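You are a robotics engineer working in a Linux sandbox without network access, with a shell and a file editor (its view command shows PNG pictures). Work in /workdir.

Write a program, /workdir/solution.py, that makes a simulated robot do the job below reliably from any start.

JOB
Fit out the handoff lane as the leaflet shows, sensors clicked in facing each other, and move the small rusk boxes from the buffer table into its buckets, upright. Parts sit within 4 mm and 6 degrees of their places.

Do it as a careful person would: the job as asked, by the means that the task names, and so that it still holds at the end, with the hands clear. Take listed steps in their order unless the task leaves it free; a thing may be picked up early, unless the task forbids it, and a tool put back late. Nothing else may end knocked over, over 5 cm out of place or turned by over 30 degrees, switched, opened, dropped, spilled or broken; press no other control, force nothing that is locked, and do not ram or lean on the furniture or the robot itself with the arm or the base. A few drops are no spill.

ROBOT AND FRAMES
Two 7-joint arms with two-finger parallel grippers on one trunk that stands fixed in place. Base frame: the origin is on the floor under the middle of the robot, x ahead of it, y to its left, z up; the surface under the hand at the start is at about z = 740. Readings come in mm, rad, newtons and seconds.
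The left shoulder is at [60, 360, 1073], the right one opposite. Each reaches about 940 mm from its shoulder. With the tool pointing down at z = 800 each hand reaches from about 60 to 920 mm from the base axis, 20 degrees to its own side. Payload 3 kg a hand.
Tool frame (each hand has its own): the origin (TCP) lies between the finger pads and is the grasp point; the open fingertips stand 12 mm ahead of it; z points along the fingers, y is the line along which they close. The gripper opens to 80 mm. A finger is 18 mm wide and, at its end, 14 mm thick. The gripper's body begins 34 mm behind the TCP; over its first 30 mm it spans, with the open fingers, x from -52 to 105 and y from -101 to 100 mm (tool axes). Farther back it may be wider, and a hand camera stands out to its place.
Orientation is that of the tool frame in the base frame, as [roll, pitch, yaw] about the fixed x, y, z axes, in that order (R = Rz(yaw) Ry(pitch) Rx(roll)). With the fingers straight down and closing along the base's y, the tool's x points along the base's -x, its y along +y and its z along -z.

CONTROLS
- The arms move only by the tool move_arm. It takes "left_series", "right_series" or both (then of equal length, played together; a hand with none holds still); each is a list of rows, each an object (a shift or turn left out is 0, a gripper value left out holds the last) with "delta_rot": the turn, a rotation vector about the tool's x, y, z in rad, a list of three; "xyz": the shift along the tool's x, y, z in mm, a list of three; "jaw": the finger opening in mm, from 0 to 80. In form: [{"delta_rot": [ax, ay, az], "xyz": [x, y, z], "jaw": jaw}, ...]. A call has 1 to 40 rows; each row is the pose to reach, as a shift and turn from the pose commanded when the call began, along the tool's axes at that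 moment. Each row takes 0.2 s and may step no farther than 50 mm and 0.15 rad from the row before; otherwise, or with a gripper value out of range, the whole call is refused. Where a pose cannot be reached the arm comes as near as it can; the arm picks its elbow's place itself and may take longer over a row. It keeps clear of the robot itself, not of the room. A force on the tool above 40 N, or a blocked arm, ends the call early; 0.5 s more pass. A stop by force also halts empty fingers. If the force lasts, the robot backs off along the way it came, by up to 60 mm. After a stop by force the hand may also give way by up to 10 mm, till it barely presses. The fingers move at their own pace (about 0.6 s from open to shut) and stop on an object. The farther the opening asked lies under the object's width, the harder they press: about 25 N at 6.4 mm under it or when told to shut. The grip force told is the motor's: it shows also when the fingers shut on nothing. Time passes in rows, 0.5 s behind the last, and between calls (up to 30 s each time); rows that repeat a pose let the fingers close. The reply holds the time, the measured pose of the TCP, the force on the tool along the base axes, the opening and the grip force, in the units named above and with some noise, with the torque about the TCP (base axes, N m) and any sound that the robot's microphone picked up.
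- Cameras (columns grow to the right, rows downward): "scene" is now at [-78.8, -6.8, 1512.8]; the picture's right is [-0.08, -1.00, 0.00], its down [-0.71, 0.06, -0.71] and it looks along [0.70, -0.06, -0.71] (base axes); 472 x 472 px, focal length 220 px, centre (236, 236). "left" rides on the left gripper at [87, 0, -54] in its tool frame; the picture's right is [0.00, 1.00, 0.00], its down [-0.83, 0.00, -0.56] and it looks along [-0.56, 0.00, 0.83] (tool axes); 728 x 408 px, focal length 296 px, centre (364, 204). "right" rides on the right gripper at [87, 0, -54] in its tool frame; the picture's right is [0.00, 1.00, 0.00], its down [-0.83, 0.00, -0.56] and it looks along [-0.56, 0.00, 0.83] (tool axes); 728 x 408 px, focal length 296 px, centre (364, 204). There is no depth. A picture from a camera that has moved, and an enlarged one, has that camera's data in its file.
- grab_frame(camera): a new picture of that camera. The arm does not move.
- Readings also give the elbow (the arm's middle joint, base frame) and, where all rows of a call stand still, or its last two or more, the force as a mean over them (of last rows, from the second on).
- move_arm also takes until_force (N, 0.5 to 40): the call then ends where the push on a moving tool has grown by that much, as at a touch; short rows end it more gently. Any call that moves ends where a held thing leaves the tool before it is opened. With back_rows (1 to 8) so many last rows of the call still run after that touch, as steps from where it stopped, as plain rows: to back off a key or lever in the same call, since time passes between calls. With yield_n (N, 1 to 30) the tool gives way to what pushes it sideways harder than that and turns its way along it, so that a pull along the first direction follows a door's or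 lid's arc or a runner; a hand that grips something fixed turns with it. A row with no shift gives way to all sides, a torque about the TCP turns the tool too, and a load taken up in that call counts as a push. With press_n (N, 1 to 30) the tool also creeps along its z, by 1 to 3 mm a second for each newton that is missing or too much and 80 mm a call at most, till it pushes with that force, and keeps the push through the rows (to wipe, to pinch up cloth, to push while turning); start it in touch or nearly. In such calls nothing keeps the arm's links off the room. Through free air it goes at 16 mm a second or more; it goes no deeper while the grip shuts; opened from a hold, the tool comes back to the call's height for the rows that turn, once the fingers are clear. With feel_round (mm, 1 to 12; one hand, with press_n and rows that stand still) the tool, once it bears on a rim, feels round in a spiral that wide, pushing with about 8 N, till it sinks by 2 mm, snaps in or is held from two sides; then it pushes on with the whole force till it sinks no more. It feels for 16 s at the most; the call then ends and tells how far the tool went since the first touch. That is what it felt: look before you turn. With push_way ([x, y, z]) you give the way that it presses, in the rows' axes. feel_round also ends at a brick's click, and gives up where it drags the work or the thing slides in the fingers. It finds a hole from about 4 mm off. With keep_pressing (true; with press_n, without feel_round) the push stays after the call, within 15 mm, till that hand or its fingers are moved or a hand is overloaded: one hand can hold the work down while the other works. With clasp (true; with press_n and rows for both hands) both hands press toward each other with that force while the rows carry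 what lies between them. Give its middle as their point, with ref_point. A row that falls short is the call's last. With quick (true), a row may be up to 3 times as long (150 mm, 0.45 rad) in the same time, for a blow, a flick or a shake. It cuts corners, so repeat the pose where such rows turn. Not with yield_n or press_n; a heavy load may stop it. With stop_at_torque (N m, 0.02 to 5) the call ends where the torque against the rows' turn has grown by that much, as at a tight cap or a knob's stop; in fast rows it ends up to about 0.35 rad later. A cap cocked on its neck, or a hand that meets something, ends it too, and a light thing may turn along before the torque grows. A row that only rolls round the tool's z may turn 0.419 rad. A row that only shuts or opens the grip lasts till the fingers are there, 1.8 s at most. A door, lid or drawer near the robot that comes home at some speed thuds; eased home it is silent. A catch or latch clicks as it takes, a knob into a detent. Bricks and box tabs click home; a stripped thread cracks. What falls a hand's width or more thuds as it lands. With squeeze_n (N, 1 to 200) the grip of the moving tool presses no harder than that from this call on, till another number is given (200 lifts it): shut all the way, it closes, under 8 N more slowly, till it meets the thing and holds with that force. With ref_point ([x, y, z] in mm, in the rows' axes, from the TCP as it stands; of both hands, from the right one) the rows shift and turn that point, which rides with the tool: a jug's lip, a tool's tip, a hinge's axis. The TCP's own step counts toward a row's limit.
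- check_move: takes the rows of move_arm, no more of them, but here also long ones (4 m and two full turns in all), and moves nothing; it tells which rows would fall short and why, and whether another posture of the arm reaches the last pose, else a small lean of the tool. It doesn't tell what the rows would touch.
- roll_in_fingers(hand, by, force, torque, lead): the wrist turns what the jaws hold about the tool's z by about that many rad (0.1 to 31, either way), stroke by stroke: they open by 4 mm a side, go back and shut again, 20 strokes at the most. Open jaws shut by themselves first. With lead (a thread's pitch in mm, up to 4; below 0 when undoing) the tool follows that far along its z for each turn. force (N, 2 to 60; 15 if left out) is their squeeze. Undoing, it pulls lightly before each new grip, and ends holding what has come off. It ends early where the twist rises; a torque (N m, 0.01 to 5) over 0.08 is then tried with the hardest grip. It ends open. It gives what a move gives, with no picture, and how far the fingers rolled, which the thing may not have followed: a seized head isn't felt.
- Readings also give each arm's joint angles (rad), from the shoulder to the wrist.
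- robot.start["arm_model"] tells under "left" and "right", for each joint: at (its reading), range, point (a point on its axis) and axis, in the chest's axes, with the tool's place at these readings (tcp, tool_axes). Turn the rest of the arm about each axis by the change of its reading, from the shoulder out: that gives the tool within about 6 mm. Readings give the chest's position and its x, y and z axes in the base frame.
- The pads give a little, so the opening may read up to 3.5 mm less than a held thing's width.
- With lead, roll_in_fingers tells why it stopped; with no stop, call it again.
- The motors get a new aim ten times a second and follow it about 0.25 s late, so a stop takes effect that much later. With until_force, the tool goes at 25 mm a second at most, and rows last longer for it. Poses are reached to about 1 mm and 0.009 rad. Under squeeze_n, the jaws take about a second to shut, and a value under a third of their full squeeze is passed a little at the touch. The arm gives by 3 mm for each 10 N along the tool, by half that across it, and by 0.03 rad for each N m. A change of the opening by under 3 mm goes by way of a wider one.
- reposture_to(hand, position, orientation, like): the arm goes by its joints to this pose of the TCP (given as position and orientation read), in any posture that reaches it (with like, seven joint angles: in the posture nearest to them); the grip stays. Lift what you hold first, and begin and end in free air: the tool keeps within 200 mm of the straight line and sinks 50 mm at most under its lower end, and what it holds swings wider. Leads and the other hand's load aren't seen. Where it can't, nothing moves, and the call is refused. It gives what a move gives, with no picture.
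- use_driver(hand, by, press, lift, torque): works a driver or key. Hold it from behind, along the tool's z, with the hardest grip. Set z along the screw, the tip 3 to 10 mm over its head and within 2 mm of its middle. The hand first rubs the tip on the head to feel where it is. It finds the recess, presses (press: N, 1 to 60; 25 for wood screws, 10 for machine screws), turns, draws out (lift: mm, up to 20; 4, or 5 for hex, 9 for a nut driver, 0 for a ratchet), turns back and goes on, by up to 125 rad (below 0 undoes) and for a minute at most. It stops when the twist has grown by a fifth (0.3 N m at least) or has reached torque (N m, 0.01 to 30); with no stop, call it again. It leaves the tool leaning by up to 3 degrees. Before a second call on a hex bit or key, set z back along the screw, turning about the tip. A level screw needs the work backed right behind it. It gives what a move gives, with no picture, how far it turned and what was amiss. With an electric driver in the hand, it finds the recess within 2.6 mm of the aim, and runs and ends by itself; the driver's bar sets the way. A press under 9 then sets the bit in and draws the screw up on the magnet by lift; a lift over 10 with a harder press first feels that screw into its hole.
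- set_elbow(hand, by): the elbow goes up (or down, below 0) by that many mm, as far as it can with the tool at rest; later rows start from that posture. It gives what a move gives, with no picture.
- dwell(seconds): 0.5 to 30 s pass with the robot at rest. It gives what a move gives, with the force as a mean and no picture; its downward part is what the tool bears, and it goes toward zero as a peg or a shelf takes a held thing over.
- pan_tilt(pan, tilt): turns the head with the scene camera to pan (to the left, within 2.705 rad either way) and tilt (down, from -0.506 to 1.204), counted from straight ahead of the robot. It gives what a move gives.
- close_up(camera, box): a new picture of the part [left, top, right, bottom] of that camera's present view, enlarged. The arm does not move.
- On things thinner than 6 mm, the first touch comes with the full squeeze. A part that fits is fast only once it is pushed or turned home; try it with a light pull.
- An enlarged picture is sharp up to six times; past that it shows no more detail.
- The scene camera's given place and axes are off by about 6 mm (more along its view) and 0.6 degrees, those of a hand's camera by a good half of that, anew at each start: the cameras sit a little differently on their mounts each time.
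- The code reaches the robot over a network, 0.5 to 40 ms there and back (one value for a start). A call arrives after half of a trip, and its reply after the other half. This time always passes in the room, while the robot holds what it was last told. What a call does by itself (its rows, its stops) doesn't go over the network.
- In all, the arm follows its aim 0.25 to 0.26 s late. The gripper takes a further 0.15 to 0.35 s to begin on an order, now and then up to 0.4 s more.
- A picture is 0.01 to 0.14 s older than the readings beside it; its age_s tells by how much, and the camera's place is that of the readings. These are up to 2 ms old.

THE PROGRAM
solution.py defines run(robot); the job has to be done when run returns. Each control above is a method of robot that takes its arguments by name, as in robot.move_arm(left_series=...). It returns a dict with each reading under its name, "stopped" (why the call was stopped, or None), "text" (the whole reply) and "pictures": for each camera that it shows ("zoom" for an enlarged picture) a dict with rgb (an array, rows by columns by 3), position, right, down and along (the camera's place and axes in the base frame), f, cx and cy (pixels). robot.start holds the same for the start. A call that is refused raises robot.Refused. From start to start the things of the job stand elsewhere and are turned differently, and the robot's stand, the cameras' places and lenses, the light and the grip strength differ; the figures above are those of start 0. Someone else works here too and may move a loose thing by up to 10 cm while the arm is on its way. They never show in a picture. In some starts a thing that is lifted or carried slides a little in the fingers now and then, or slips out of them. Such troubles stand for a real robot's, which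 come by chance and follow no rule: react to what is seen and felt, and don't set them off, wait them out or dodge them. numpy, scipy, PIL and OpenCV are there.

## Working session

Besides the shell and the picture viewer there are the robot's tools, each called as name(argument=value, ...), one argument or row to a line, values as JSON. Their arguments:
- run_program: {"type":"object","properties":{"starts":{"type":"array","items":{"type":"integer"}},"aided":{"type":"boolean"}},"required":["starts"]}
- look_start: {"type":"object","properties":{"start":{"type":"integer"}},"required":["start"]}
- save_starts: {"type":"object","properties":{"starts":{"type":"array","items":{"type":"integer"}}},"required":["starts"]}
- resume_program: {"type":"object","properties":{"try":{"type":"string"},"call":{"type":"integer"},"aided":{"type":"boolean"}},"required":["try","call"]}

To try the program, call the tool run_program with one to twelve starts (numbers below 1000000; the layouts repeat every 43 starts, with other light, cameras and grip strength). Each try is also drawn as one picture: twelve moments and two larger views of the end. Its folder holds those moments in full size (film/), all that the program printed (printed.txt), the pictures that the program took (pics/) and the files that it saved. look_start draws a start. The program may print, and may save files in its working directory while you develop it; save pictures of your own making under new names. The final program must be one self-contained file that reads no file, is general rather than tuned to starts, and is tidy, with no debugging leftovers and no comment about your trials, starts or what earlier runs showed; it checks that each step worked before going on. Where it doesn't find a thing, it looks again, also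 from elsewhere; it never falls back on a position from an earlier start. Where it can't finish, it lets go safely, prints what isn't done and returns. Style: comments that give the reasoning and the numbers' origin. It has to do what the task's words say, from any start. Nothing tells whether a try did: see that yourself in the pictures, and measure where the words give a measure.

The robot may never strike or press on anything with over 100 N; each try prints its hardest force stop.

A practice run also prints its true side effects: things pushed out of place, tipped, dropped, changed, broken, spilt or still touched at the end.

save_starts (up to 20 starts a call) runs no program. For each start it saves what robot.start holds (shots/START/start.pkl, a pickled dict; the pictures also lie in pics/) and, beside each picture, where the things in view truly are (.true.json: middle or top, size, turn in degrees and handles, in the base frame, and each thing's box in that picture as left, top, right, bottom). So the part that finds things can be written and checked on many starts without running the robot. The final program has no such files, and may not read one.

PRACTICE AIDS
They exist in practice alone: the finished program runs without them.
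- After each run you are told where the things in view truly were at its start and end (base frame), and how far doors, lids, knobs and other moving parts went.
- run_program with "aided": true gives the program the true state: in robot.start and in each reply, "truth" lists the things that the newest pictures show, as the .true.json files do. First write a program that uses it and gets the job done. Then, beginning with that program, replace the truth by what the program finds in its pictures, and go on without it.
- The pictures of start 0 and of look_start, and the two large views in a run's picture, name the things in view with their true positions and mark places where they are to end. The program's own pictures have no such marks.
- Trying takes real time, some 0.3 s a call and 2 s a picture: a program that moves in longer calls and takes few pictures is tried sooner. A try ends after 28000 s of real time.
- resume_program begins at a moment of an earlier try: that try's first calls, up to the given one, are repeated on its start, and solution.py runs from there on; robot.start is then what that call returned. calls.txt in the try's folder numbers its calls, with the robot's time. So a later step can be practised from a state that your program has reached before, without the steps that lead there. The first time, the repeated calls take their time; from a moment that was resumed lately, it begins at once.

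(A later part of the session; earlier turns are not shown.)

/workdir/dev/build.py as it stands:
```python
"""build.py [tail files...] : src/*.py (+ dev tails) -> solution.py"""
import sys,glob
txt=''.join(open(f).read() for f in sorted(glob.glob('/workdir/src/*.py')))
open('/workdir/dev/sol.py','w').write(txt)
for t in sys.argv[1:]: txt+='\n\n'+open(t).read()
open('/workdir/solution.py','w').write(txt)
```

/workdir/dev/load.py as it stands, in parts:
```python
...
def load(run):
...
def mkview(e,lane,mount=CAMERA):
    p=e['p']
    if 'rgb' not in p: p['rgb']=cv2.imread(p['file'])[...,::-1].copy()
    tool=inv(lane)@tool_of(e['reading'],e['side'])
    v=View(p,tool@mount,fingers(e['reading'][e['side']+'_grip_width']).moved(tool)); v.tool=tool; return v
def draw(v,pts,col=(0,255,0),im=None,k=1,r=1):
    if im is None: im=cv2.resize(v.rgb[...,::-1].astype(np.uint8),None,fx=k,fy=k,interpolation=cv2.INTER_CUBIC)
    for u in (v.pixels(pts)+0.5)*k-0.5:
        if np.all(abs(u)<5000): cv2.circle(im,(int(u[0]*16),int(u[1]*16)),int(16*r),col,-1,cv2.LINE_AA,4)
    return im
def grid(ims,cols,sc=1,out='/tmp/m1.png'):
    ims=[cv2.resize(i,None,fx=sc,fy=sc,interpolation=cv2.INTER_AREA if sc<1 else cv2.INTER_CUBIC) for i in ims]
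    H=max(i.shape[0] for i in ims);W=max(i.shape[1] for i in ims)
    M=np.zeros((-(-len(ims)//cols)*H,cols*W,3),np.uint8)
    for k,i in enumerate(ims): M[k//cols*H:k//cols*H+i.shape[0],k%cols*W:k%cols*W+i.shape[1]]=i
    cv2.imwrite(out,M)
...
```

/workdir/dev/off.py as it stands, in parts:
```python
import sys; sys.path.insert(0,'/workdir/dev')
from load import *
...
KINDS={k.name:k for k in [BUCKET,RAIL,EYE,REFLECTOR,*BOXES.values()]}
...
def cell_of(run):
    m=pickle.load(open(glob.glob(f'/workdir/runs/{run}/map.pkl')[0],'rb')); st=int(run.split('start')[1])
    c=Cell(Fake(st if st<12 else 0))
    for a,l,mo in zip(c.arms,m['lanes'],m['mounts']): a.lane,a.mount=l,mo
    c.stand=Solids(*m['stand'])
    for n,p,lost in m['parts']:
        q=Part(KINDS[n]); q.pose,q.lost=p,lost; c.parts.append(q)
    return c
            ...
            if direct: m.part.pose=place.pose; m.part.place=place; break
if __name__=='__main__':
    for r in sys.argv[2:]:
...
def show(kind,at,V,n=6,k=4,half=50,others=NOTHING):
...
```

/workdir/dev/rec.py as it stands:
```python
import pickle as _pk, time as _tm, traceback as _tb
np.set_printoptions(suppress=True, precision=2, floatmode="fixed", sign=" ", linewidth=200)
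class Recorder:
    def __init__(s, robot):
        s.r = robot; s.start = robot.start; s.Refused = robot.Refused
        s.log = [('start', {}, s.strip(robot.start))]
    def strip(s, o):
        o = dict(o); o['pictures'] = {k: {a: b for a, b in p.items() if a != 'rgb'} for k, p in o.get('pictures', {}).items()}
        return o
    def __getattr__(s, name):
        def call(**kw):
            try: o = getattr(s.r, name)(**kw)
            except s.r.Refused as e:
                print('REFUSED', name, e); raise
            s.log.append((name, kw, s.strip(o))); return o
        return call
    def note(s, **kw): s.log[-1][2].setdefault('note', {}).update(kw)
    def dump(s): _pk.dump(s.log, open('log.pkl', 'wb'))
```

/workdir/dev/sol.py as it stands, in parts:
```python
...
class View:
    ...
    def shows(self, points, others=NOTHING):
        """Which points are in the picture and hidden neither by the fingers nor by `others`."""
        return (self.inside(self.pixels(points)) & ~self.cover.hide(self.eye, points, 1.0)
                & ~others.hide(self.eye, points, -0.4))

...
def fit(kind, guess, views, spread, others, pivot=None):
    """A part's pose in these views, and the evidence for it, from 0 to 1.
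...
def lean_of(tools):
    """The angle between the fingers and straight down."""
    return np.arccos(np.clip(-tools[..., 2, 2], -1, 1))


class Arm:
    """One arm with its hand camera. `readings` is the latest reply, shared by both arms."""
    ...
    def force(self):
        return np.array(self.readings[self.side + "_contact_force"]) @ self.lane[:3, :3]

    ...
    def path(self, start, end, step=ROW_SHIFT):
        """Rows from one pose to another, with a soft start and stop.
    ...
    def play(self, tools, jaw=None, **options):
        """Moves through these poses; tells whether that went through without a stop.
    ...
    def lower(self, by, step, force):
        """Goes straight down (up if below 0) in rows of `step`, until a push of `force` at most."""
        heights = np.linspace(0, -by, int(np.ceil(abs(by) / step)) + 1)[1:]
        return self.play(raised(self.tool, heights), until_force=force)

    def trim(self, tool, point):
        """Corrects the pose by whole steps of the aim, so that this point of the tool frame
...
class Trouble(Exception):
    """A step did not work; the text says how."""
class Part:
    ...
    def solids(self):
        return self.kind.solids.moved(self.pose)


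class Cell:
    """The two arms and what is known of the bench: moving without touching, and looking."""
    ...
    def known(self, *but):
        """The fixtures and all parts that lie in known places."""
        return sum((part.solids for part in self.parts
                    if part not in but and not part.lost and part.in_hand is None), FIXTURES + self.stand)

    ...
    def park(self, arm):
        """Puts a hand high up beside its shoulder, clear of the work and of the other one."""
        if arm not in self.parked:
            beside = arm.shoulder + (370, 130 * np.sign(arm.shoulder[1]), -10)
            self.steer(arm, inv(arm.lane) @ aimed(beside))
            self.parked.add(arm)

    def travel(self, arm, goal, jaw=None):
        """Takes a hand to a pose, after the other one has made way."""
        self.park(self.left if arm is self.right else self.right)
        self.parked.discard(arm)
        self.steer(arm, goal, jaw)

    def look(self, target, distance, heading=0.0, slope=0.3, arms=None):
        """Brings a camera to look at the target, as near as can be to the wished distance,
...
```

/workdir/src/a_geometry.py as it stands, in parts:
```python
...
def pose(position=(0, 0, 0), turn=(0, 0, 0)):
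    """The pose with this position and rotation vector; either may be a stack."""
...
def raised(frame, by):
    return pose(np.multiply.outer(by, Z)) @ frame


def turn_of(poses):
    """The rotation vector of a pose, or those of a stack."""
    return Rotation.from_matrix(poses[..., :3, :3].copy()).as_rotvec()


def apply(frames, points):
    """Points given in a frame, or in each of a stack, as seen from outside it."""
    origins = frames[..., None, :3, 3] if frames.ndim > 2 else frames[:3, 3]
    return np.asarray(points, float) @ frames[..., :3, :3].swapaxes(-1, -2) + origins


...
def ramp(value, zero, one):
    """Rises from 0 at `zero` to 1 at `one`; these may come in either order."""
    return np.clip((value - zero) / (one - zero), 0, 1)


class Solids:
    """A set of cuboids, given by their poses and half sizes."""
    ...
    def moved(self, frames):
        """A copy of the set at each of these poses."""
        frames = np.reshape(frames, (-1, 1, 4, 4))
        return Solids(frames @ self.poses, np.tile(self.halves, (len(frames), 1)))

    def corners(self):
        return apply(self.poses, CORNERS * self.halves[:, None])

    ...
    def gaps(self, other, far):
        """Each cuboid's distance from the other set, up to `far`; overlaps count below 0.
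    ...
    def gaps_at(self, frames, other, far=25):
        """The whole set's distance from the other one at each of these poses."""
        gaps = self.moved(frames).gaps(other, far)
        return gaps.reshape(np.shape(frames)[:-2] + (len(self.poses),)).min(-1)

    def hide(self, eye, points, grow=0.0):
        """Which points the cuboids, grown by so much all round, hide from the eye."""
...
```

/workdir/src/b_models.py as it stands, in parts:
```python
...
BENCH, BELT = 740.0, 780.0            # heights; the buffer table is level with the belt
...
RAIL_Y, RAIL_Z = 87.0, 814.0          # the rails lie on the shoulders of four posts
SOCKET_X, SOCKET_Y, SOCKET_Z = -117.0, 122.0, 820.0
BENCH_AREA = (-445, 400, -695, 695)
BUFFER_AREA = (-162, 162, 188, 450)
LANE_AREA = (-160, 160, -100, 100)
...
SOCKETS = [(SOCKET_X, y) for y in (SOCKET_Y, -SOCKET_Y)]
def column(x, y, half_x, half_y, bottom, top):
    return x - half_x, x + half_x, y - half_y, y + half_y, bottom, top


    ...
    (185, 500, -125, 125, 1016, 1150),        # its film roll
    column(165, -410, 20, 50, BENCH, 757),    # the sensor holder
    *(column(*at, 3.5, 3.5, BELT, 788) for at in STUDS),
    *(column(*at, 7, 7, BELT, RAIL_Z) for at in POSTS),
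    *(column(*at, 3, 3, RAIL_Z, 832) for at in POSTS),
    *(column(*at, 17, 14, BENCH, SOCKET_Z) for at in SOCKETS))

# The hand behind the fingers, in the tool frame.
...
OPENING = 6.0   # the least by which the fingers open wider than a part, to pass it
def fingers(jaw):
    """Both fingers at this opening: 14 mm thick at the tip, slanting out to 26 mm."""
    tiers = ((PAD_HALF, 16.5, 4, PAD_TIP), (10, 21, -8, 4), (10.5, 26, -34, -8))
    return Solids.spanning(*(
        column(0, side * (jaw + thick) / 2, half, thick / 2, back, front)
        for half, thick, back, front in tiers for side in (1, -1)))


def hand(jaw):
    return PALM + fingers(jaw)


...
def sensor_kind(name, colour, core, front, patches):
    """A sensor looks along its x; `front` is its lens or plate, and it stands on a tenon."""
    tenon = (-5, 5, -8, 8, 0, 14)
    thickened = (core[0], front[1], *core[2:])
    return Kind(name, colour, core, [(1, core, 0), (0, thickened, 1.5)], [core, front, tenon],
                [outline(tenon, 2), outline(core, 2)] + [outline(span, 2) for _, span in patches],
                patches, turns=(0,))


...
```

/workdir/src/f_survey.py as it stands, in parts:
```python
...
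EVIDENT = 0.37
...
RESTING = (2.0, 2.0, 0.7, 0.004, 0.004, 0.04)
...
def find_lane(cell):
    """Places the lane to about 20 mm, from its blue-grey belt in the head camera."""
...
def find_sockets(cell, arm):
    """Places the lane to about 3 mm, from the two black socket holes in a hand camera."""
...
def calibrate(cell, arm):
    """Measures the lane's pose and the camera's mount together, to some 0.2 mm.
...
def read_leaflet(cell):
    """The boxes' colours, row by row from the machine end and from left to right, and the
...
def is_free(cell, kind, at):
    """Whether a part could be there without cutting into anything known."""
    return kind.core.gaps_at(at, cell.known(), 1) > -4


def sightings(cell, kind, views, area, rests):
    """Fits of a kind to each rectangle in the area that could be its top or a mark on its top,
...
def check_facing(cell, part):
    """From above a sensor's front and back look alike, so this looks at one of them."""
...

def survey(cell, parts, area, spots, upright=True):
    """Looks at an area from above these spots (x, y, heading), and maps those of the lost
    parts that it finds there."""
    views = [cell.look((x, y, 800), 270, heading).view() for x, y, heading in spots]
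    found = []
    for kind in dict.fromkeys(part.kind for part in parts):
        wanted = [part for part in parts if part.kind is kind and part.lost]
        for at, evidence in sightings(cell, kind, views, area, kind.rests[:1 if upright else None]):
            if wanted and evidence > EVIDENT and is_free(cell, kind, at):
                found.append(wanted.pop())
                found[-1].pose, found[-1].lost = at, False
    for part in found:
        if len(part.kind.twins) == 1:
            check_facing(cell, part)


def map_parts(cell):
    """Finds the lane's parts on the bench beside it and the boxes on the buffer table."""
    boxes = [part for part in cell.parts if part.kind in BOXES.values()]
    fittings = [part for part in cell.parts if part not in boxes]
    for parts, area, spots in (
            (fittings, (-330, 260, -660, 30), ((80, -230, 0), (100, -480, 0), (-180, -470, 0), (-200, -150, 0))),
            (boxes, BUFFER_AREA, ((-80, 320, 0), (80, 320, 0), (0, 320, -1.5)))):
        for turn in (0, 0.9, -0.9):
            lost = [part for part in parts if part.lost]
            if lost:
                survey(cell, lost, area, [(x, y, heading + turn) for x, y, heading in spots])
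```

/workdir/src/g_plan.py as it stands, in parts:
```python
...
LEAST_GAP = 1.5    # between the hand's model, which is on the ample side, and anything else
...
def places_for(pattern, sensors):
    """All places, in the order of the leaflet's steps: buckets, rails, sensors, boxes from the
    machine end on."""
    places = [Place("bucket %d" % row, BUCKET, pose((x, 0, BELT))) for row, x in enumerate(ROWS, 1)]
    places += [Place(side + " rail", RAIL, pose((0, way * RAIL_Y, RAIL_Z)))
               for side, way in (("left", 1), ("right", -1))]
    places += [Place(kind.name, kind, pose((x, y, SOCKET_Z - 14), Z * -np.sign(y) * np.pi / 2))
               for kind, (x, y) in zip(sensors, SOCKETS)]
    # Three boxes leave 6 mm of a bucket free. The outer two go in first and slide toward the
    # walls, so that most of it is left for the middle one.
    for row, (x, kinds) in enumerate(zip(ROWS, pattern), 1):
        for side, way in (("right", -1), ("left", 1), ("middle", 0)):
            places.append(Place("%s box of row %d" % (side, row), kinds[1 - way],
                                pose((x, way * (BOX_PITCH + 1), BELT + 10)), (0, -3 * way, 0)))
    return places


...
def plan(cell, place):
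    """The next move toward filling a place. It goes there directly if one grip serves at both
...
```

View /tmp/m1.png

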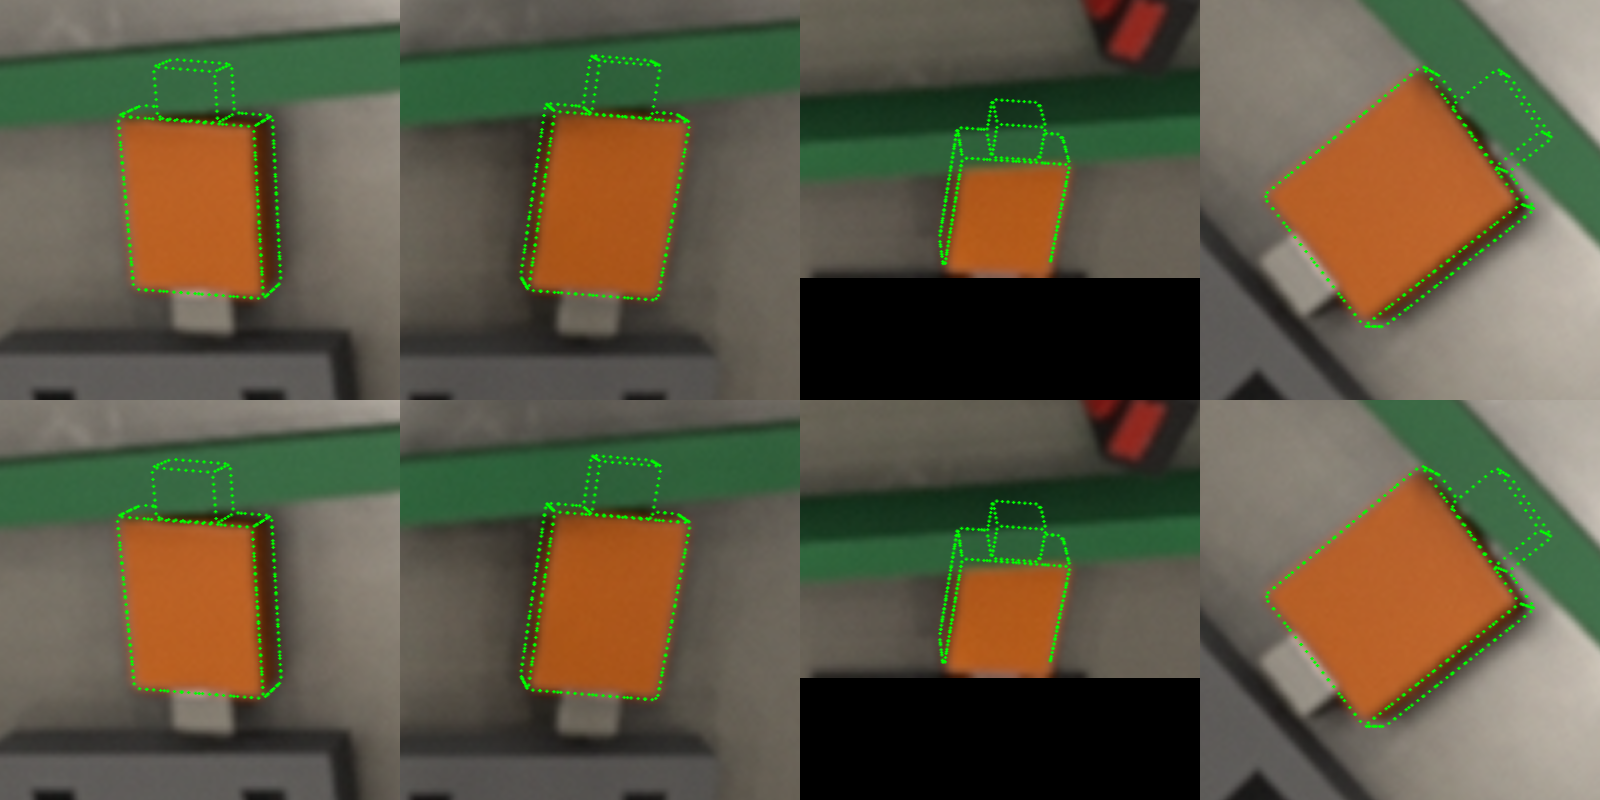

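```bash
cd /workdir && python - <<'EOF'
p='src/b_models.py'; s=open(p).read()
s=s.replace('''    column(165, -410, 20, 50, BENCH, 757),    # the sensor holder
''','''    # the sensor holder, in three blocks with its two slots between them
    *(column(165, y, 20, half, BENCH, 757) for y, half in ((-367, 7), (-410, 24), (-453, 7))),
''')
s=s.replace('''    *(column(*at, 17, 14, BENCH, SOCKET_Z) for at in SOCKETS))
''','''    *(column(*at, 17, 14, BENCH, SOCKET_Z - TENON) for at in SOCKETS),
    *(column(x, y + wall, 17, 4.3, BENCH, SOCKET_Z) for x, y in SOCKETS for wall in (9.7, -9.7)))
''')
s=s.replace('''SOCKET_X, SOCKET_Y, SOCKET_Z = -117.0, 122.0, 820.0
''','''SOCKET_X, SOCKET_Y, SOCKET_Z = -117.0, 122.0, 820.0
TENON = 14.0                          # by so much a sensor's foot goes into its socket
''')
s=s.replace("tenon = (-5, 5, -8, 8, 0, 14)","tenon = (-5, 5, -8, 8, 0, TENON)")
open(p,'w').write(s)
p='src/g_plan.py'; s=open(p).read()
s=s.replace("SOCKET_Z - 14","SOCKET_Z - TENON")
open(p,'w').write(s)
p='src/f_survey.py'; s=open(p).read()
s=s.replace("return kind.core.gaps_at(at, cell.known(), 1) > -4","return kind.solids.gaps_at(at, cell.known(), 1) > -4")
a=s.index("        for turn in (0, 0.9, -0.9):")
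s=s[:a]+'''        for turn in (0, 0.9, -0.9):
            lost = [part for part in parts if part.lost]
            if lost:
                survey(cell, lost, area, [(x, y, heading + turn) for x, y, heading in spots])


def find_again(cell, part):
    """Looks for a part that was moved or has fallen: round its last place, then everywhere."""
    x, y = apply(part.pose, part.kind.middle)[:2]
    side = 1.2 * np.sign(y)
    survey(cell, [part], (x - 160, x + 160, y - 160, y + 160), [(x, y, 0), (x, y, -side), (x, y, side / 2)])
'''
a=s.index("def survey("); b=s.index("def map_parts")
s=s[:a]+'''def survey(cell, parts, area, spots):
    """Looks at an area from above these spots (x, y, heading), and maps those of the lost
    parts that it finds there: upright ones first, then those on their sides."""
    views = [cell.look((x, y, 800), 270, heading).view() for x, y, heading in spots]
    found = []
    for sides, kind in itertools.product((slice(1), slice(1, None)), dict.fromkeys(part.kind for part in parts)):
        wanted = [part for part in parts if part.kind is kind and part.lost]
        for at, evidence in sightings(cell, kind, views, area, kind.rests[sides]) if wanted else ():
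            if wanted and evidence > EVIDENT and is_free(cell, kind, at):
                found.append(wanted.pop())
                found[-1].pose, found[-1].lost = at, False
    for part in found:
        if len(part.kind.twins) == 1:
            check_facing(cell, part)


'''+s[b:]
open(p,'w').write(s)
EOF
cat > src/h_handle.py <<'EOF'


# ------------------------------------------------------------------ taking and setting

TOUCH = 5.0   # a push that tells a touch: ten times the force reading's noise
# How far a part may have slid in the fingers, in the tool frame; the pads keep it from
# shifting across them and from turning about any other axis than their own.
IN_HAND = (3.0, 0.7, 3.0, 0.015, 0.08, 0.015)


def clear_height(body, at, obstacles, gap, least=0.0):
    """By how much a body must be raised from a pose to be so far from everything."""
    heights = least + np.arange(0, 160, 2.0)
    return heights[np.argmax(body.gaps_at(raised(at, heights), obstacles, gap + 1) > gap)]


def best_opening(cell, part, tool, width):
    """The opening that leaves the fingers as far from the part as from its neighbours."""
    jaws = np.minimum(width + np.arange(OPENING, 26, 2), 80)
    room = [min(hand(jaw).gaps_at(tool, cell.known(part)), (jaw - width) / 2) for jaw in jaws]
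    return jaws[np.argmax(room)], max(room)


def review(cell, view, middle):
    """Measures anew the loose parts near a point that a view shows well, and marks those
    that are no longer there as lost."""
    for part in cell.parts:
        if part.lost or part.place or part.solids.gaps(Solids(pose(middle), np.ones(3)), 200).min() > 130:
            continue
        points = apply(part.pose, part.kind.paint[0][1])
        facing = ~part.solids.hide(view.eye, points, -0.4)
        if view.shows(points, cell.known(part))[facing].mean() > 0.5:
            at, evidence = fit(part.kind, part.pose, [view], RESTING, cell.known(part))
            part.pose, part.lost = (at, False) if evidence > EVIDENT else (part.pose, True)


def take(cell, move):
    """Looks at a part from just above, as it may have been moved, then grips and lifts it."""
    arm, part = move.arm, move.part
    grip, width = part.kind.grips[move.grip], part.kind.widths[move.grip]
    tool = part.pose @ grip
    cell.travel(arm, raised(tool, clear_height(hand(80), tool, cell.known(), 10, least=55)), jaw=80)
    review(cell, arm.view(), tool[:3, 3])
    if any(other.lost for other in cell.parts):
        raise Trouble("a part is not where it was")
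    tool = part.pose @ grip
    jaw, room = best_opening(cell, part, tool, width)
    if room < LEAST_GAP / 2:
        raise Trouble("no room for the fingers at the %s" % part.kind.name)
    arm.move(raised(tool, clear_height(hand(80), tool, cell.known(), 6, least=30)), jaw, settle=2)
    depth = arm.tool[2, 3] - tool[2, 3]
    if not arm.lower(depth, 4, TOUCH):
        arm.move(raised(tool, depth))
        part.lost = True
        raise Trouble("the fingers met something on the way to the %s" % part.kind.name)
    arm.grip(0)
    if not -5 < arm.jaw - width < 2.5:   # the pads give by up to 3.5 mm
        arm.grip(jaw)
        arm.move(raised(tool, depth))
        part.lost = True
        raise Trouble("the fingers did not close on the %s" % part.kind.name)
    arm.load, arm.opening, part.in_hand = part, width, inv(arm.tool) @ part.pose
    if not arm.lower(-20, 5, 3 * TOUCH):
        raise Trouble("the %s does not come up" % part.kind.name)


def measure_load(cell, arm):
    """Measures how the part sits in the fingers."""
    part, tool = arm.load, arm.tool
    view = arm.view(part.kind.solids.moved(tool @ part.in_hand).corners().reshape(-1, 3))
    at, evidence = fit(part.kind, tool @ part.in_hand, [view], IN_HAND, cell.known(), pivot=tool)
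    if evidence < EVIDENT:
        raise Trouble("the %s is not in the fingers as it was" % part.kind.name)
    part.in_hand = inv(tool) @ at


def let_go(cell, arm):
    """Opens the fingers and takes them straight up."""
    part, tool = arm.load, arm.tool
    part.pose = tool @ part.in_hand
    jaw, _ = best_opening(cell, part, tool, arm.opening)
    arm.grip(jaw)
    arm.load = part.in_hand = None
    arm.lower(-12, 3, 3 * TOUCH)
    arm.move(raised(tool, clear_height(hand(80), tool, cell.known(), 10, least=55)))
    arm.move(arm.tool, jaw=80, settle=2)


def set_down(cell, arm, goal, place=None):
    """Brings the part in the hand to a pose, under a force guard, and lets go."""
    part = arm.load
    lead_in = place.lead_in if place else np.zeros(3)
    entry = clear_height(part.kind.solids, pose(lead_in) @ goal, cell.known(), 1.5) 
    entry = max(entry, clear_height(Solids(part.kind.core.poses, part.kind.core.halves + (5, 5, 0)), pose(lead_in) @ goal, cell.known(), 1.5))
    above = raised(pose(lead_in) @ goal, entry)
    for attempt in range(3):
        cell.travel(arm, raised(above, 12) @ inv(part.in_hand))
        measure_load(cell, arm)
        tool = above @ inv(part.in_hand)
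        arm.move(tool, settle=2)
        arm.trim(tool, part.in_hand[:3, 3])
        start = arm.tool
        height = (start @ part.in_hand)[2, 3] - goal[2, 3]
        depths = np.r_[np.arange(1.5, 7, 1.5), np.arange(9, height - 2, 3.5), height - 1, height, height + 1]
        rows = pose(-np.outer(ramp(depths, 8, 18), lead_in) - np.outer(depths, Z)) @ start
        arm.play(rows, until_force=TOUCH)
        left = (arm.tool @ part.in_hand)[2, 3] - goal[2, 3]
        if place and place.clicks and left < TENON - 3:
            arm.play([arm.tool] * 6, press_n=18)
            left = (arm.tool @ part.in_hand)[2, 3] - goal[2, 3]
        if left < 1.5:
            let_go(cell, arm)
            return
        arm.move(raised(start, 5))
    raise Trouble("the %s does not go in" % part.kind.name)


def check(cell, arm, part, goal):
    """Looks at a part that was just let go, and tells how far it is from the goal."""
    at, evidence = fit(part.kind, goal, [arm.view()], (1.5, 1.5, 1.5, 0.015, 0.015, 0.02), cell.known(part))
    part.pose, part.lost = (at, False) if evidence > EVIDENT else (goal, True)
    return inv(goal) @ at
EOF
cat > src/i_job.py <<'EOF'


# ----------------------------------------------------------------------------- the job

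def fill(cell, place):
    """Makes one move toward filling a place."""
    move = plan(cell, place)
    direct = norm(move.goal[:2, 3] - place.pose[:2, 3]) < 1
    take(cell, move)
    set_down(cell, move.arm, move.goal, place if direct else None)
    goal = raised(move.goal, place.pose[2, 3] - move.goal[2, 3]) if direct else move.goal
    off = check(cell, move.arm, move.part, goal)
    if direct and not move.part.lost and norm(off[:3, 3]) < 3:
        move.part.place = place


def prepare(robot):
    cell = Cell(robot)
    find_lane(cell)
    for arm in cell.arms:
        find_sockets(cell, arm)
        calibrate(cell, arm)
    places = places_for(*read_leaflet(cell))
    cell.parts = [Part(place.kind) for place in places]
    map_parts(cell)
    return cell, places


def work(cell, places):
    setbacks = 0
    for place in places:
        while not any(part.place is place for part in cell.parts):
            try:
                for part in cell.parts:
                    if part.lost:
                        find_again(cell, part)
                fill(cell, place)
            except Trouble as trouble:
                print(trouble)
                setbacks += 1
                if setbacks > 3 or any(arm.load for arm in cell.arms):
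                    raise
    for arm in cell.arms:
        cell.park(arm)
EOF
cat > dev/x4.py <<'EOF'
_R = None
def _wrap(name, show):
    f = globals()[name]
    def g(*a, **k):
        r = f(*a, **k); show(r, *a, **k); return r
    globals()[name] = g
def _n(): return '[%d]' % (len(_R.log) - 1)
def _plan(m, cell, place):
    g = m.part.kind.grips[m.grip]
    print(_n(), '==', place.name, m.arm.side, m.part.kind.name, 'from', m.part.pose[:3, 3].round(), 'to', m.goal[:3, 3].round(), 'cost %.1f w %.0f lean %.0f' % (m.cost, m.part.kind.widths[m.grip], np.degrees(lean_of(m.part.pose @ g))), g[:3, 3].round())
_wrap('plan', _plan)
def _fit(r, kind, guess, views, spread, others, pivot=None):
    if len(views) == 1:
        P = pose(apply(guess, kind.middle)) if pivot is None else pivot
        d = inv(P) @ r[0] @ inv(guess) @ P
        print('    ', _n(), 'fit', 'hand' if pivot is not None else '    ', kind.name, 'ev %.2f' % r[1], d[:3, 3], turn_of(d) * 1e3)
        _R.note(**{'fit%d' % len(_R.log[-1][2].get('note', {})): (kind.name, guess, r[0], r[1], views[0].camera)})
_wrap('fit', _fit)
_play = Arm.play
def _playp(s, tools, jaw=None, **o):
    ok = _play(s, tools, jaw, **o)
    txt = [l for l in s.readings['text'].split('\n') if not l.startswith(('left', 'right', 'time', 'chest', 'head'))]
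    if o or txt or not ok or jaw == 0:
        print('    ', _n(), o, 'err', s.tool[:3, 3] - tools[-1][:3, 3], 'F', s.force.round(1), 'jaw', s.jaw, s.readings['stopped'] or '', txt or '')
    return ok
Arm.play = _playp
_trim = Arm.trim
def _trimp(s, tool, point):
    n = len(_R.log); _trim(s, tool, point)
    print('    ', _n(), 'trim', len(_R.log) - n, apply(s.tool, point) - apply(tool, point), turn_of(s.tool @ inv(tool)) * 1e3)
Arm.trim = _trimp
def run(robot):
    global _R
    robot = _R = Recorder(robot)
    try:
        cell, places = prepare(robot)
        _pk.dump(dict(lanes=[a.lane for a in cell.arms], mounts=[a.mount for a in cell.arms], stand=(cell.stand.poses, cell.stand.halves),
                      parts=[(p.kind.name, p.pose, p.lost) for p in cell.parts]), open('map.pkl', 'wb'))
        work(cell, places)
    except Exception:
        _tb.print_exc()
    print('cpu', _tm.process_time())
    robot.dump()
EOF
python dev/build.py dev/rec.py dev/x4.py && python -c "import solution"
```

```text
(no output)
```

run_program(
  starts=[0],
)

```text
start 0: the program ran to its end; ended at 355 s after 219 calls; force stops 0; side effects: wh eye is still touched; picture: runs/013_start0/film.png
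truly, at the start (base frame, mm): lane bucket middle [649.0, -264.0, 756.0], turned 75.0 degrees; lane bucket middle [464.0, -180.0, 756.0], turned 56.0 degrees; lane bucket middle [563.0, -510.0, 756.0], turned -156.0 degrees; lane bucket middle [840.0, -252.0, 756.0], turned 95.0 degrees; guide rail middle [622.0, -387.0, 750.0], turned -93.0 degrees; guide rail middle [645.0, -430.0, 750.0], turned -89.0 degrees; small rusk box middle [782.0, 330.0, 817.0], turned -91.0 degrees; small rusk box middle [532.0, 396.0, 817.0], turned 149.0 degrees; small rusk box middle [609.0, 384.0, 817.0], turned -96.0 degrees; small rusk box middle [631.0, 233.0, 817.0], turned 43.0 degrees; small rusk box middle [776.0, 397.0, 817.0], turned -91.0 degrees; small rusk box middle [707.0, 245.0, 817.0], turned -92.0 degrees; small rusk box middle [628.0, 309.0, 817.0], turned -93.0 degrees; small rusk box middle [706.0, 322.0, 817.0], turned 42.0 degrees; small rusk box middle [538.0, 295.0, 817.0], turned -67.0 degrees; small rusk box middle [706.0, 392.0, 817.0], turned -87.0 degrees
truly, at the end (base frame, mm): lane bucket middle [548.0, 0.0, 796.0], turned 90.0 degrees; lane bucket middle [626.0, 0.0, 796.0], turned 90.0 degrees; lane bucket middle [782.0, 0.0, 796.0], turned 90.0 degrees; lane bucket middle [704.0, 0.0, 796.0], turned 90.0 degrees; guide rail middle [664.0, 87.0, 824.0], turned -90.0 degrees; guide rail middle [665.0, -86.0, 824.0], turned -90.0 degrees; small rusk box middle [782.0, 330.0, 817.0], turned -91.0 degrees; small rusk box middle [532.0, 396.0, 817.0], turned 149.0 degrees; small rusk box middle [609.0, 384.0, 817.0], turned -96.0 degrees; small rusk box middle [631.0, 233.0, 817.0], turned 43.0 degrees; small rusk box middle [776.0, 397.0, 817.0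], turned -91.0 degrees; small rusk box middle [628.0, 309.0, 817.0], turned -93.0 degrees; small rusk box middle [706.0, 322.0, 817.0], turned 42.0 degrees; small rusk box middle [538.0, 295.0, 817.0], turned -67.0 degrees; small rusk box middle [706.0, 392.0, 817.0], turned -87.0 degrees; small rusk box middle [539.0, 221.0, 817.0], turned -80.0 degrees
err [-0.50 -0.20  0.29] F [-0.30 -0.70 -0.30] jaw 44.2  
     [196] {} err [ 0.90 -0.10  0.30] F [-0.30 -0.10 -0.40] jaw 29.7  
     [197] {'until_force': 15.0} err [-0.10  0.20  0.00] F [-0.20 -0.40  0.50] jaw 29.7  
     [201] fit hand eye ev 0.75 [-3.14  0.60  2.61] [-6.95 24.10  3.90]
     [203] trim 1 [ 0.43 -0.20  0.01] [-3.48  0.87  2.13]
     [204] {'until_force': 5.0} err [-0.80 -0.20 12.21] F [ 1.00 -0.10  0.60] jaw 29.7 stopped in row 6 (left hand): the force on the tool changed by as much as was asked; the commanded pose now lies on the row's line, as far along as the tool got ["stopped in row 6 (left hand): the force on the tool changed by as much as was asked; the commanded pose now lies on the row's line, as far along as the tool got"]
     [207] fit hand eye ev 0.73 [ 0.13 -0.00  0.30] [-1.01 -9.74 -0.03]
     [210] trim 2 [ 0.19  0.30  0.35] [ 0.79 -2.13  1.87]
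     [211] {'until_force': 5.0} err [-0.00  0.10 11.75] F [-1.60  0.10 -0.10] jaw 29.3 stopped in row 5 (left hand): the force on the tool changed by as much as was asked; the commanded pose now lies on the row's line, as far along as the tool got ["stopped in row 5 (left hand): the force on the tool changed by as much as was asked; the commanded pose now lies on the row's line, as far along as the tool got"]
     [212] {'press_n': 18} err [ 0.70 -0.80 -0.50] F [-2.30 -2.00 16.80] jaw 29.5  
     [215] fit hand eye ev 0.81 [ 1.23  0.24 -1.07] [10.19 -6.47  2.36]
     [217] trim 1 [-0.17  0.31 -0.26] [-2.68 -3.84  0.28]
     [218] {'until_force': 5.0} err [ 0.40 -0.10 12.64] F [-0.10 -0.10 -0.10] jaw 29.5 stopped in row 6 (left hand): the force on the tool changed by as much as was asked; the commanded pose now lies on the row's line, as far along as the tool got ["stopped in row 6 (left hand): the force on the tool changed by as much as was asked; the commanded pose now lies on the row's line, as far along as the tool got"]
the eye does not go in
Traceback (most recent call last):
  File "solution.py", line 1434, in run
    work(cell, places)
    ~~~~^^^^^^^^^^^^^^
  File "solution.py", line 1366, in work
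    fill(cell, place)
    ~~~~^^^^^^^^^^^^^
  File "solution.py", line 1339, in fill
    set_down(cell, move.arm, move.goal, place if direct else None)
    ~~~~~~~~^^^^^^^^^^^^^^^^^^^^^^^^^^^^^^^^^^^^^^^^^^^^^^^^^^^^^^
  File "solution.py", line 1322, in set_down
    raise Trouble("the %s does not go in" % part.kind.name)
<run_path>.Trouble: the eye does not go in
cpu 45.822486022
```

```bash
cd /workdir; cut -c1-230 runs/013_start0/printed.txt
```

```text
     [57] fit      eye ev 0.55 [ 1.17  0.53 -0.23] [  0.49  -0.26 -21.46]
     [57] fit      eye ev 0.00 [ 0.67 -1.54 -0.29] [ -0.20  -0.10 -29.37]
     [59] fit      reflector ev 0.64 [-0.02 -0.18 -0.43] [ 0.10 -1.33 -6.48]
     [59] fit      reflector ev 0.59 [-0.13 -0.32 -0.47] [ 0.58 -0.95 -2.71]
[66] == bucket 1 right bucket from [-103.00 -510.00  740.00] to [ 117.00    0.00  780.00] cost 4.8 w 2 lean 15 [  0.00 -64.00  30.00]
     [69] fit      bucket ev 0.66 [-0.19  0.18 -0.14] [ 1.90 -0.18  0.28]
     [69] fit      rail ev 0.78 [-0.31  0.34 -0.10] [ 0.70 -0.28  1.21]
     [69] fit      rail ev 0.85 [-0.03  0.37 -0.07] [ 0.35 -0.25  3.86]
     [71] {'until_force': 5.0} err [-0.90  0.50 -0.32] F [ 0.40 -0.40  0.00] jaw 26.2  
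     [72] {} err [-0.10  0.00  0.10] F [ 0.10 -1.00 -0.20] jaw 3.4  
     [73] {'until_force': 15.0} err [ 0.90  0.30  0.10] F [ 0.10  0.90 -1.20] jaw 3.4  
     [77] fit hand bucket ev 0.83 [-1.05  0.37  0.89] [ 5.07 -1.49 -0.72]
     [78] trim 0 [ 0.12 -0.51 -0.51] [ 2.59  4.08  4.10]
     [79] {'until_force': 5.0} err [ 0.10  0.20  1.39] F [ 2.80 -0.10 -0.20] jaw 3.4  
     [81] {'until_force': 15.0} err [ 0.60  0.50  0.20] F [ 0.70  0.10  0.80] jaw 12.3  
     [84] fit      bucket ev 0.67 [-0.26 -0.58  0.11] [-2.71 -6.65 -8.45]
[84] == bucket 2 right bucket from [ 175.00 -253.00  740.00] to [  39.00    0.00  780.00] cost 1.6 w 2 lean 0 [-28.00   0.00  27.00]
     [89] fit      bucket ev 0.71 [ 0.01 -0.23 -0.18] [ 0.54  1.74 -4.32]
     [89] fit      bucket ev 0.52 [ 1.45 -0.14  0.39] [-0.62 -1.40 -7.29]
     [91] {'until_force': 5.0} err [ 1.00 -0.60  0.12] F [-0.40 -0.20 -0.20] jaw 26.3  
     [92] {} err [-0.20  0.00  0.00] F [ 0.40  0.50  0.00] jaw 3.0  
     [93] {'until_force': 15.0} err [-0.40  0.40 -0.70] F [-0.40  0.00 -1.60] jaw 3.1  
     [99] fit hand bucket ev 0.63 [-0.15  0.51  0.10] [-4.21 -9.50 -4.72]
     [101] trim 1 [ 0.22 -0.08 -0.54] [ 0.83  4.38  3.24]
     [102] {'until_force': 5.0} err [-0.20  0.40  2.06] F [-0.40  0.40 -0.40] jaw 3.1 stopped in row 7 (right hand): the force on the tool changed by as much as was asked; the commanded pose now lies on the row's line, as far alon
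     [104] {'until_force': 15.0} err [-0.10  0.10  0.30] F [-0.30 -0.10 -0.10] jaw 26.4  
     [107] fit      bucket ev 0.68 [ 0.28  0.15  0.76] [ 2.65  0.99  1.03]
[107] == bucket 3 left bucket from [-201.00 -180.00  740.00] to [-39.00   0.00 780.00] cost 1.7 w 2 lean 7 [ 28.00   5.00  27.00]
     [110] fit      bucket ev 0.50 [ 1.53 -1.50 -0.37] [ 0.73 -1.07 -1.28]
     [112] {'until_force': 5.0} err [-0.40 -0.80 -0.96] F [-0.30 -0.10 -1.10] jaw 25.6  
     [113] {} err [ 0.00  0.00  0.10] F [ 0.00 -0.70  0.50] jaw 3.5  
     [114] {'until_force': 15.0} err [ 0.60  0.30  0.20] F [-0.10  0.10 -1.10] jaw 3.5  
     [118] fit hand bucket ev 0.64 [ 0.26  0.81 -0.65] [-0.11 -5.14  6.90]
     [119] trim 0 [-0.12 -0.58 -0.29] [-4.56 -1.49 -1.92]
     [120] {'until_force': 5.0} err [  0.30   0.00  10.61] F [ 0.40  0.10 -2.00] jaw 3.5 stopped in row 3 (left hand): the force on the tool changed by as much as was asked; the commanded pose now lies on the row's line, as far al
     [123] fit hand bucket ev 0.60 [ 0.05  0.07 -0.09] [ 2.75  0.69 -0.16]
     [125] trim 1 [-0.01 -0.35  0.02] [ 5.14 -3.71 -0.07]
     [126] {'until_force': 5.0} err [ 1.30  0.10  2.32] F [ 3.80 -0.50 -1.80] jaw 3.5 stopped in row 7 (left hand): the force on the tool changed by as much as was asked; the commanded pose now lies on the row's line, as far along
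     [128] {'until_force': 15.0} err [-2.00 -0.50  0.50] F [-0.50  0.20 -0.60] jaw 26.3  
     [131] fit      bucket ev 0.58 [ 1.53 -0.28  0.64] [ 9.05  1.02 -1.44]
[131] == bucket 4 right bucket from [ -16.00 -265.00  740.00] to [-117.00    0.00  780.00] cost 1.8 w 2 lean 15 [28.00 -5.00 27.00]
     [134] fit      bucket ev 0.56 [ 1.70  0.04 -0.31] [-0.70 -1.49  4.28]
     [136] {'until_force': 5.0} err [ 0.30 -0.10 -0.28] F [ 0.10  0.10  0.80] jaw 26.1  
     [137] {} err [-0.00 -0.10 -0.10] F [-0.20 -0.30 -0.30] jaw 3.6  
     [138] {'until_force': 15.0} err [-0.10 -0.50 -0.20] F [ 0.50 -0.40 -1.30] jaw 3.6  
     [142] fit hand bucket ev 0.65 [-0.05  0.66 -0.32] [-3.74  1.06  0.51]
     [143] trim 0 [-0.08  0.57 -0.13] [-2.09  3.97  2.91]
     [144] {'until_force': 5.0} err [ 0.30 -0.10  1.07] F [-0.60  0.80 -0.10] jaw 3.6  
     [146] {'until_force': 15.0} err [-0.10  0.10  0.20] F [ 0.70  0.10 -0.20] jaw 26.4  
     [149] fit      bucket ev 0.69 [ 0.05  0.44  0.51] [-5.73  2.13  3.64]
[149] == left rail right rail from [ -43.00 -387.00  740.00] to [   0.00   87.00  814.00] cost 5.1 w 16 lean 0 [ 20.00   0.00  20.00]
     [152] fit      rail ev 0.78 [ 0.29 -0.13 -0.07] [-0.45 -0.36 -1.31]
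     [152] fit      rail ev 0.79 [ 0.65 -0.05 -0.05] [-0.01 -0.06 -4.09]
     [154] {'until_force': 5.0} err [ 0.10 -0.20  0.92] F [-0.40  0.20  0.60] jaw 24.4  
     [155] {} err [ 0.00  0.00  0.10] F [ 0.60  0.50  0.20] jaw 15.2  
     [156] {'until_force': 15.0} err [ 0.60  0.90 -0.20] F [ 0.20  0.60 -1.30] jaw 15.2  
     [159] fit hand rail ev 0.73 [-0.39 -0.29 -0.47] [ 0.30 -5.36 -3.23]
     [161] trim 1 [-0.23 -0.00 -0.49] [ 2.40  1.39 -3.28]
     [162] {'until_force': 5.0} err [ 0.90 -0.30 11.11] F [ 2.30  0.80 -2.40] jaw 15.2 stopped in row 7 (right hand): the force on the tool changed by as much as was asked; the commanded pose now lies on the row's line, as far alo
     [165] fit hand rail ev 0.75 [-0.00  0.01  0.02] [ 0.01  1.13 -1.17]
     [167] trim 1 [ 0.03  0.53 -0.46] [ 2.40  3.51 -2.11]
     [168] {'until_force': 5.0} err [ 0.20 -0.60  1.24] F [ 1.70  1.00  0.10] jaw 15.2 stopped in row 10 (right hand): the force on the tool changed by as much as was asked; the commanded pose now lies on the row's line, as far al
     [170] {'until_force': 15.0} err [-0.00 -0.10  0.40] F [-0.20  0.20  0.70] jaw 33.6  
     [173] fit      rail ev 0.78 [-1.25 -0.19 -0.02] [ 0.21 -4.37 -1.82]
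[173] == right rail right rail from [ -20.00 -430.00  740.00] to [  0.00 -87.00 814.00] cost 3.5 w 16 lean 0 [-20.00   0.00  20.00]
     [175] fit      rail ev 0.80 [ 0.72 -0.21 -0.17] [ 0.01  0.35  0.34]
     [177] {'until_force': 5.0} err [ 0.40 -0.00  1.06] F [ 0.90  0.10  0.80] jaw 31.5  
     [178] {} err [ 0.00  0.00  0.00] F [-0.80  0.00  0.30] jaw 15.5  
     [179] {'until_force': 15.0} err [-0.40  0.00 -0.40] F [ 0.70  0.30 -1.30] jaw 15.5  
     [182] fit hand rail ev 0.71 [-0.04  0.12 -0.25] [-0.07  5.10  0.85]
     [184] trim 1 [ 0.43  0.24 -0.36] [ 2.22  2.29  2.78]
     [185] {'until_force': 5.0} err [-0.20  0.30  0.94] F [-0.60  0.10 -1.20] jaw 15.5  
     [187] {'until_force': 15.0} err [-0.10  0.20 -0.50] F [ 0.20 -0.20  1.10] jaw 35.1  
     [190] fit      rail ev 0.72 [ 0.31  0.31 -0.31] [-0.50 -0.88  2.16]
[190] == eye left eye from [ -63.00 -148.00  740.00] to [-117.00  122.00  806.00] cost 4.0 w 30 lean 8 [ 10.00   0.00  52.00]
     [193] fit      eye ev 0.49 [ 0.08 -0.92 -0.13] [-0.91  0.28  7.37]
     [195] {'until_force': 5.0} err [-0.50 -0.20  0.29] F [-0.30 -0.70 -0.30] jaw 44.2  
     [196] {} err [ 0.90 -0.10  0.30] F [-0.30 -0.10 -0.40] jaw 29.7  
     [197] {'until_force': 15.0} err [-0.10  0.20  0.00] F [-0.20 -0.40  0.50] jaw 29.7  
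     [201] fit hand eye ev 0.75 [-3.14  0.60  2.61] [-6.95 24.10  3.90]
     [203] trim 1 [ 0.43 -0.20  0.01] [-3.48  0.87  2.13]
     [204] {'until_force': 5.0} err [-0.80 -0.20 12.21] F [ 1.00 -0.10  0.60] jaw 29.7 stopped in row 6 (left hand): the force on the tool changed by as much as was asked; the commanded pose now lies on the row's line, as far alon
     [207] fit hand eye ev 0.73 [ 0.13 -0.00  0.30] [-1.01 -9.74 -0.03]
     [210] trim 2 [ 0.19  0.30  0.35] [ 0.79 -2.13  1.87]
     [211] {'until_force': 5.0} err [-0.00  0.10 11.75] F [-1.60  0.10 -0.10] jaw 29.3 stopped in row 5 (left hand): the force on the tool changed by as much as was asked; the commanded pose now lies on the row's line, as far alon
     [212] {'press_n': 18} err [ 0.70 -0.80 -0.50] F [-2.30 -2.00 16.80] jaw 29.5  
     [215] fit hand eye ev 0.81 [ 1.23  0.24 -1.07] [10.19 -6.47  2.36]
     [217] trim 1 [-0.17  0.31 -0.26] [-2.68 -3.84  0.28]
     [218] {'until_force': 5.0} err [ 0.40 -0.10 12.64] F [-0.10 -0.10 -0.10] jaw 29.5 stopped in row 6 (left hand): the force on the tool changed by as much as was asked; the commanded pose now lies on the row's line, as far alon
the eye does not go in
Traceback (most recent call last):
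  File "solution.py", line 1434, in run
    work(cell, places)
    ~~~~^^^^^^^^^^^^^^
  File "solution.py", line 1366, in work
    fill(cell, place)
    ~~~~^^^^^^^^^^^^^
  File "solution.py", line 1339, in fill
    set_down(cell, move.arm, move.goal, place if direct else None)
    ~~~~~~~~^^^^^^^^^^^^^^^^^^^^^^^^^^^^^^^^^^^^^^^^^^^^^^^^^^^^^^
  File "solution.py", line 1322, in set_down
    raise Trouble("the %s does not go in" % part.kind.name)
<run_path>.Trouble: the eye does not go in
cpu 45.822486022
```

View /workdir/runs/013_start0/film.png

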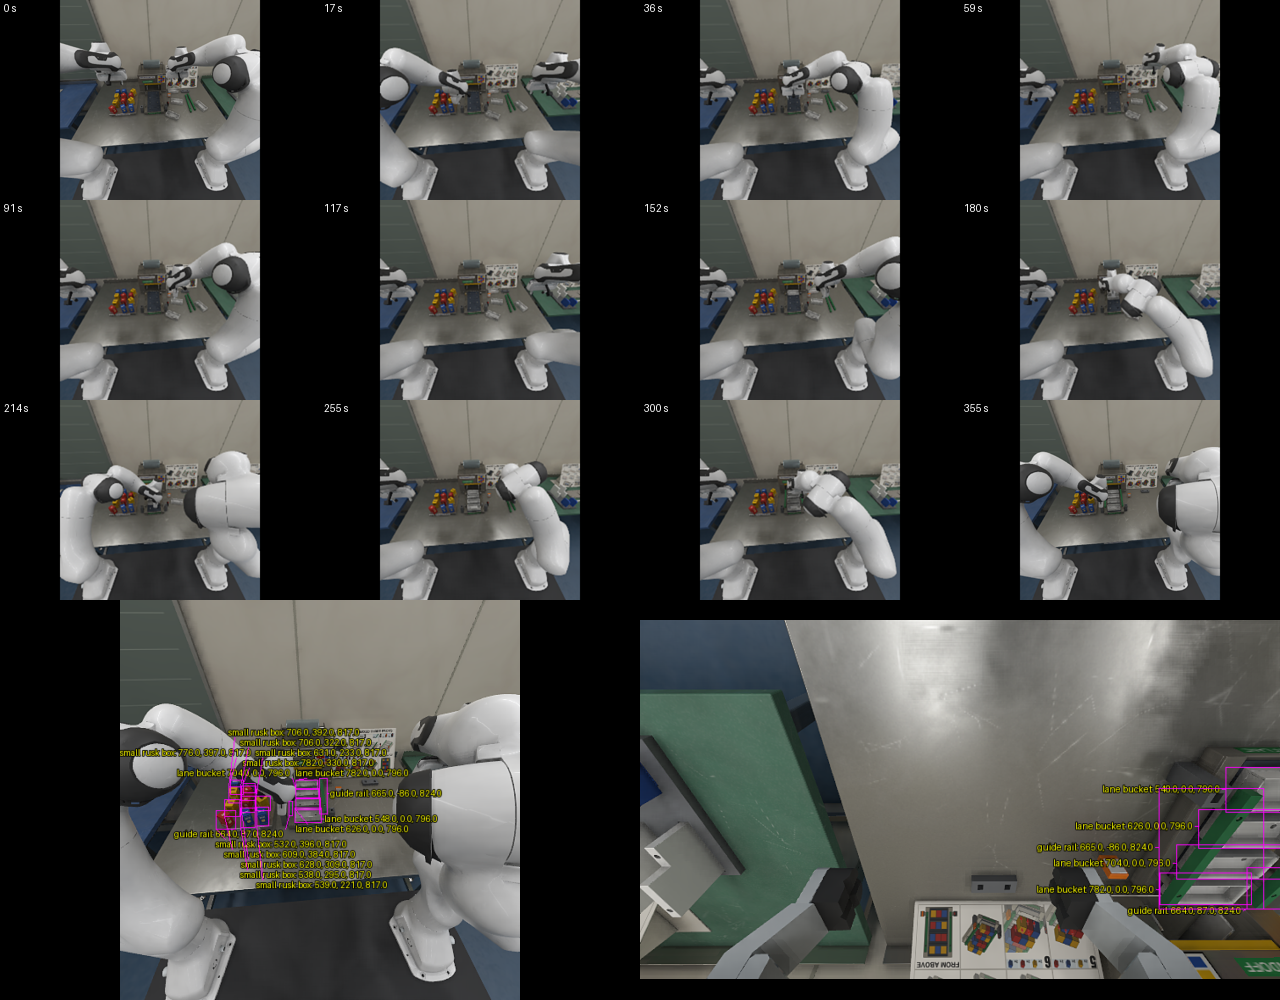

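```bash
cd /workdir && cat > dev/fits.py <<'EOF'
"""fits.py run call... : overlay of guess (red) and fit (green)"""
import sys; sys.path.insert(0,'/workdir/dev')
from off import *
def fitviews(run):
    log,E=load(run); out=[]
    m=pickle.load(open(glob.glob(f'/workdir/runs/{run}/map.pkl')[0],'rb'))
    for e in E:
        for k,n in e['note'].items():
            if k.startswith('fit'):
                i=e['side']=='right'; out.append((e['call'],KINDS[n[0]],n[1],n[2],n[3],(e,m['lanes'][i],m['mounts'][i])))
    return out
def overlay(v,kind,poses,k=1,cols=((0,255,0),(0,0,255),(255,255,0))):
    im=None
    for at,col in zip(poses,cols):
        pts=apply(at,kind.edges[:,0]); pts=pts[v.shows(pts,kind.solids.moved(at))]; im=draw(v,pts,col,im,k,1.0)
    return im
if __name__=='__main__':
    F=fitviews(sys.argv[1]); calls=list(map(int,sys.argv[2:])); ims=[]
    for call,kind,g,at,ev,src in F:
        if call in calls:
            im=overlay(mkview(*src),kind,(at,g)); cv2.putText(im,'%d %s %.2f'%(call,kind.name,ev),(3,14),0,.5,(0,255,255)); ims.append(im)
    grid(ims,2,1.1)
EOF
python dev/fits.py 013_start0 193 201 215 77 99 159
```

```text
(no output)
```

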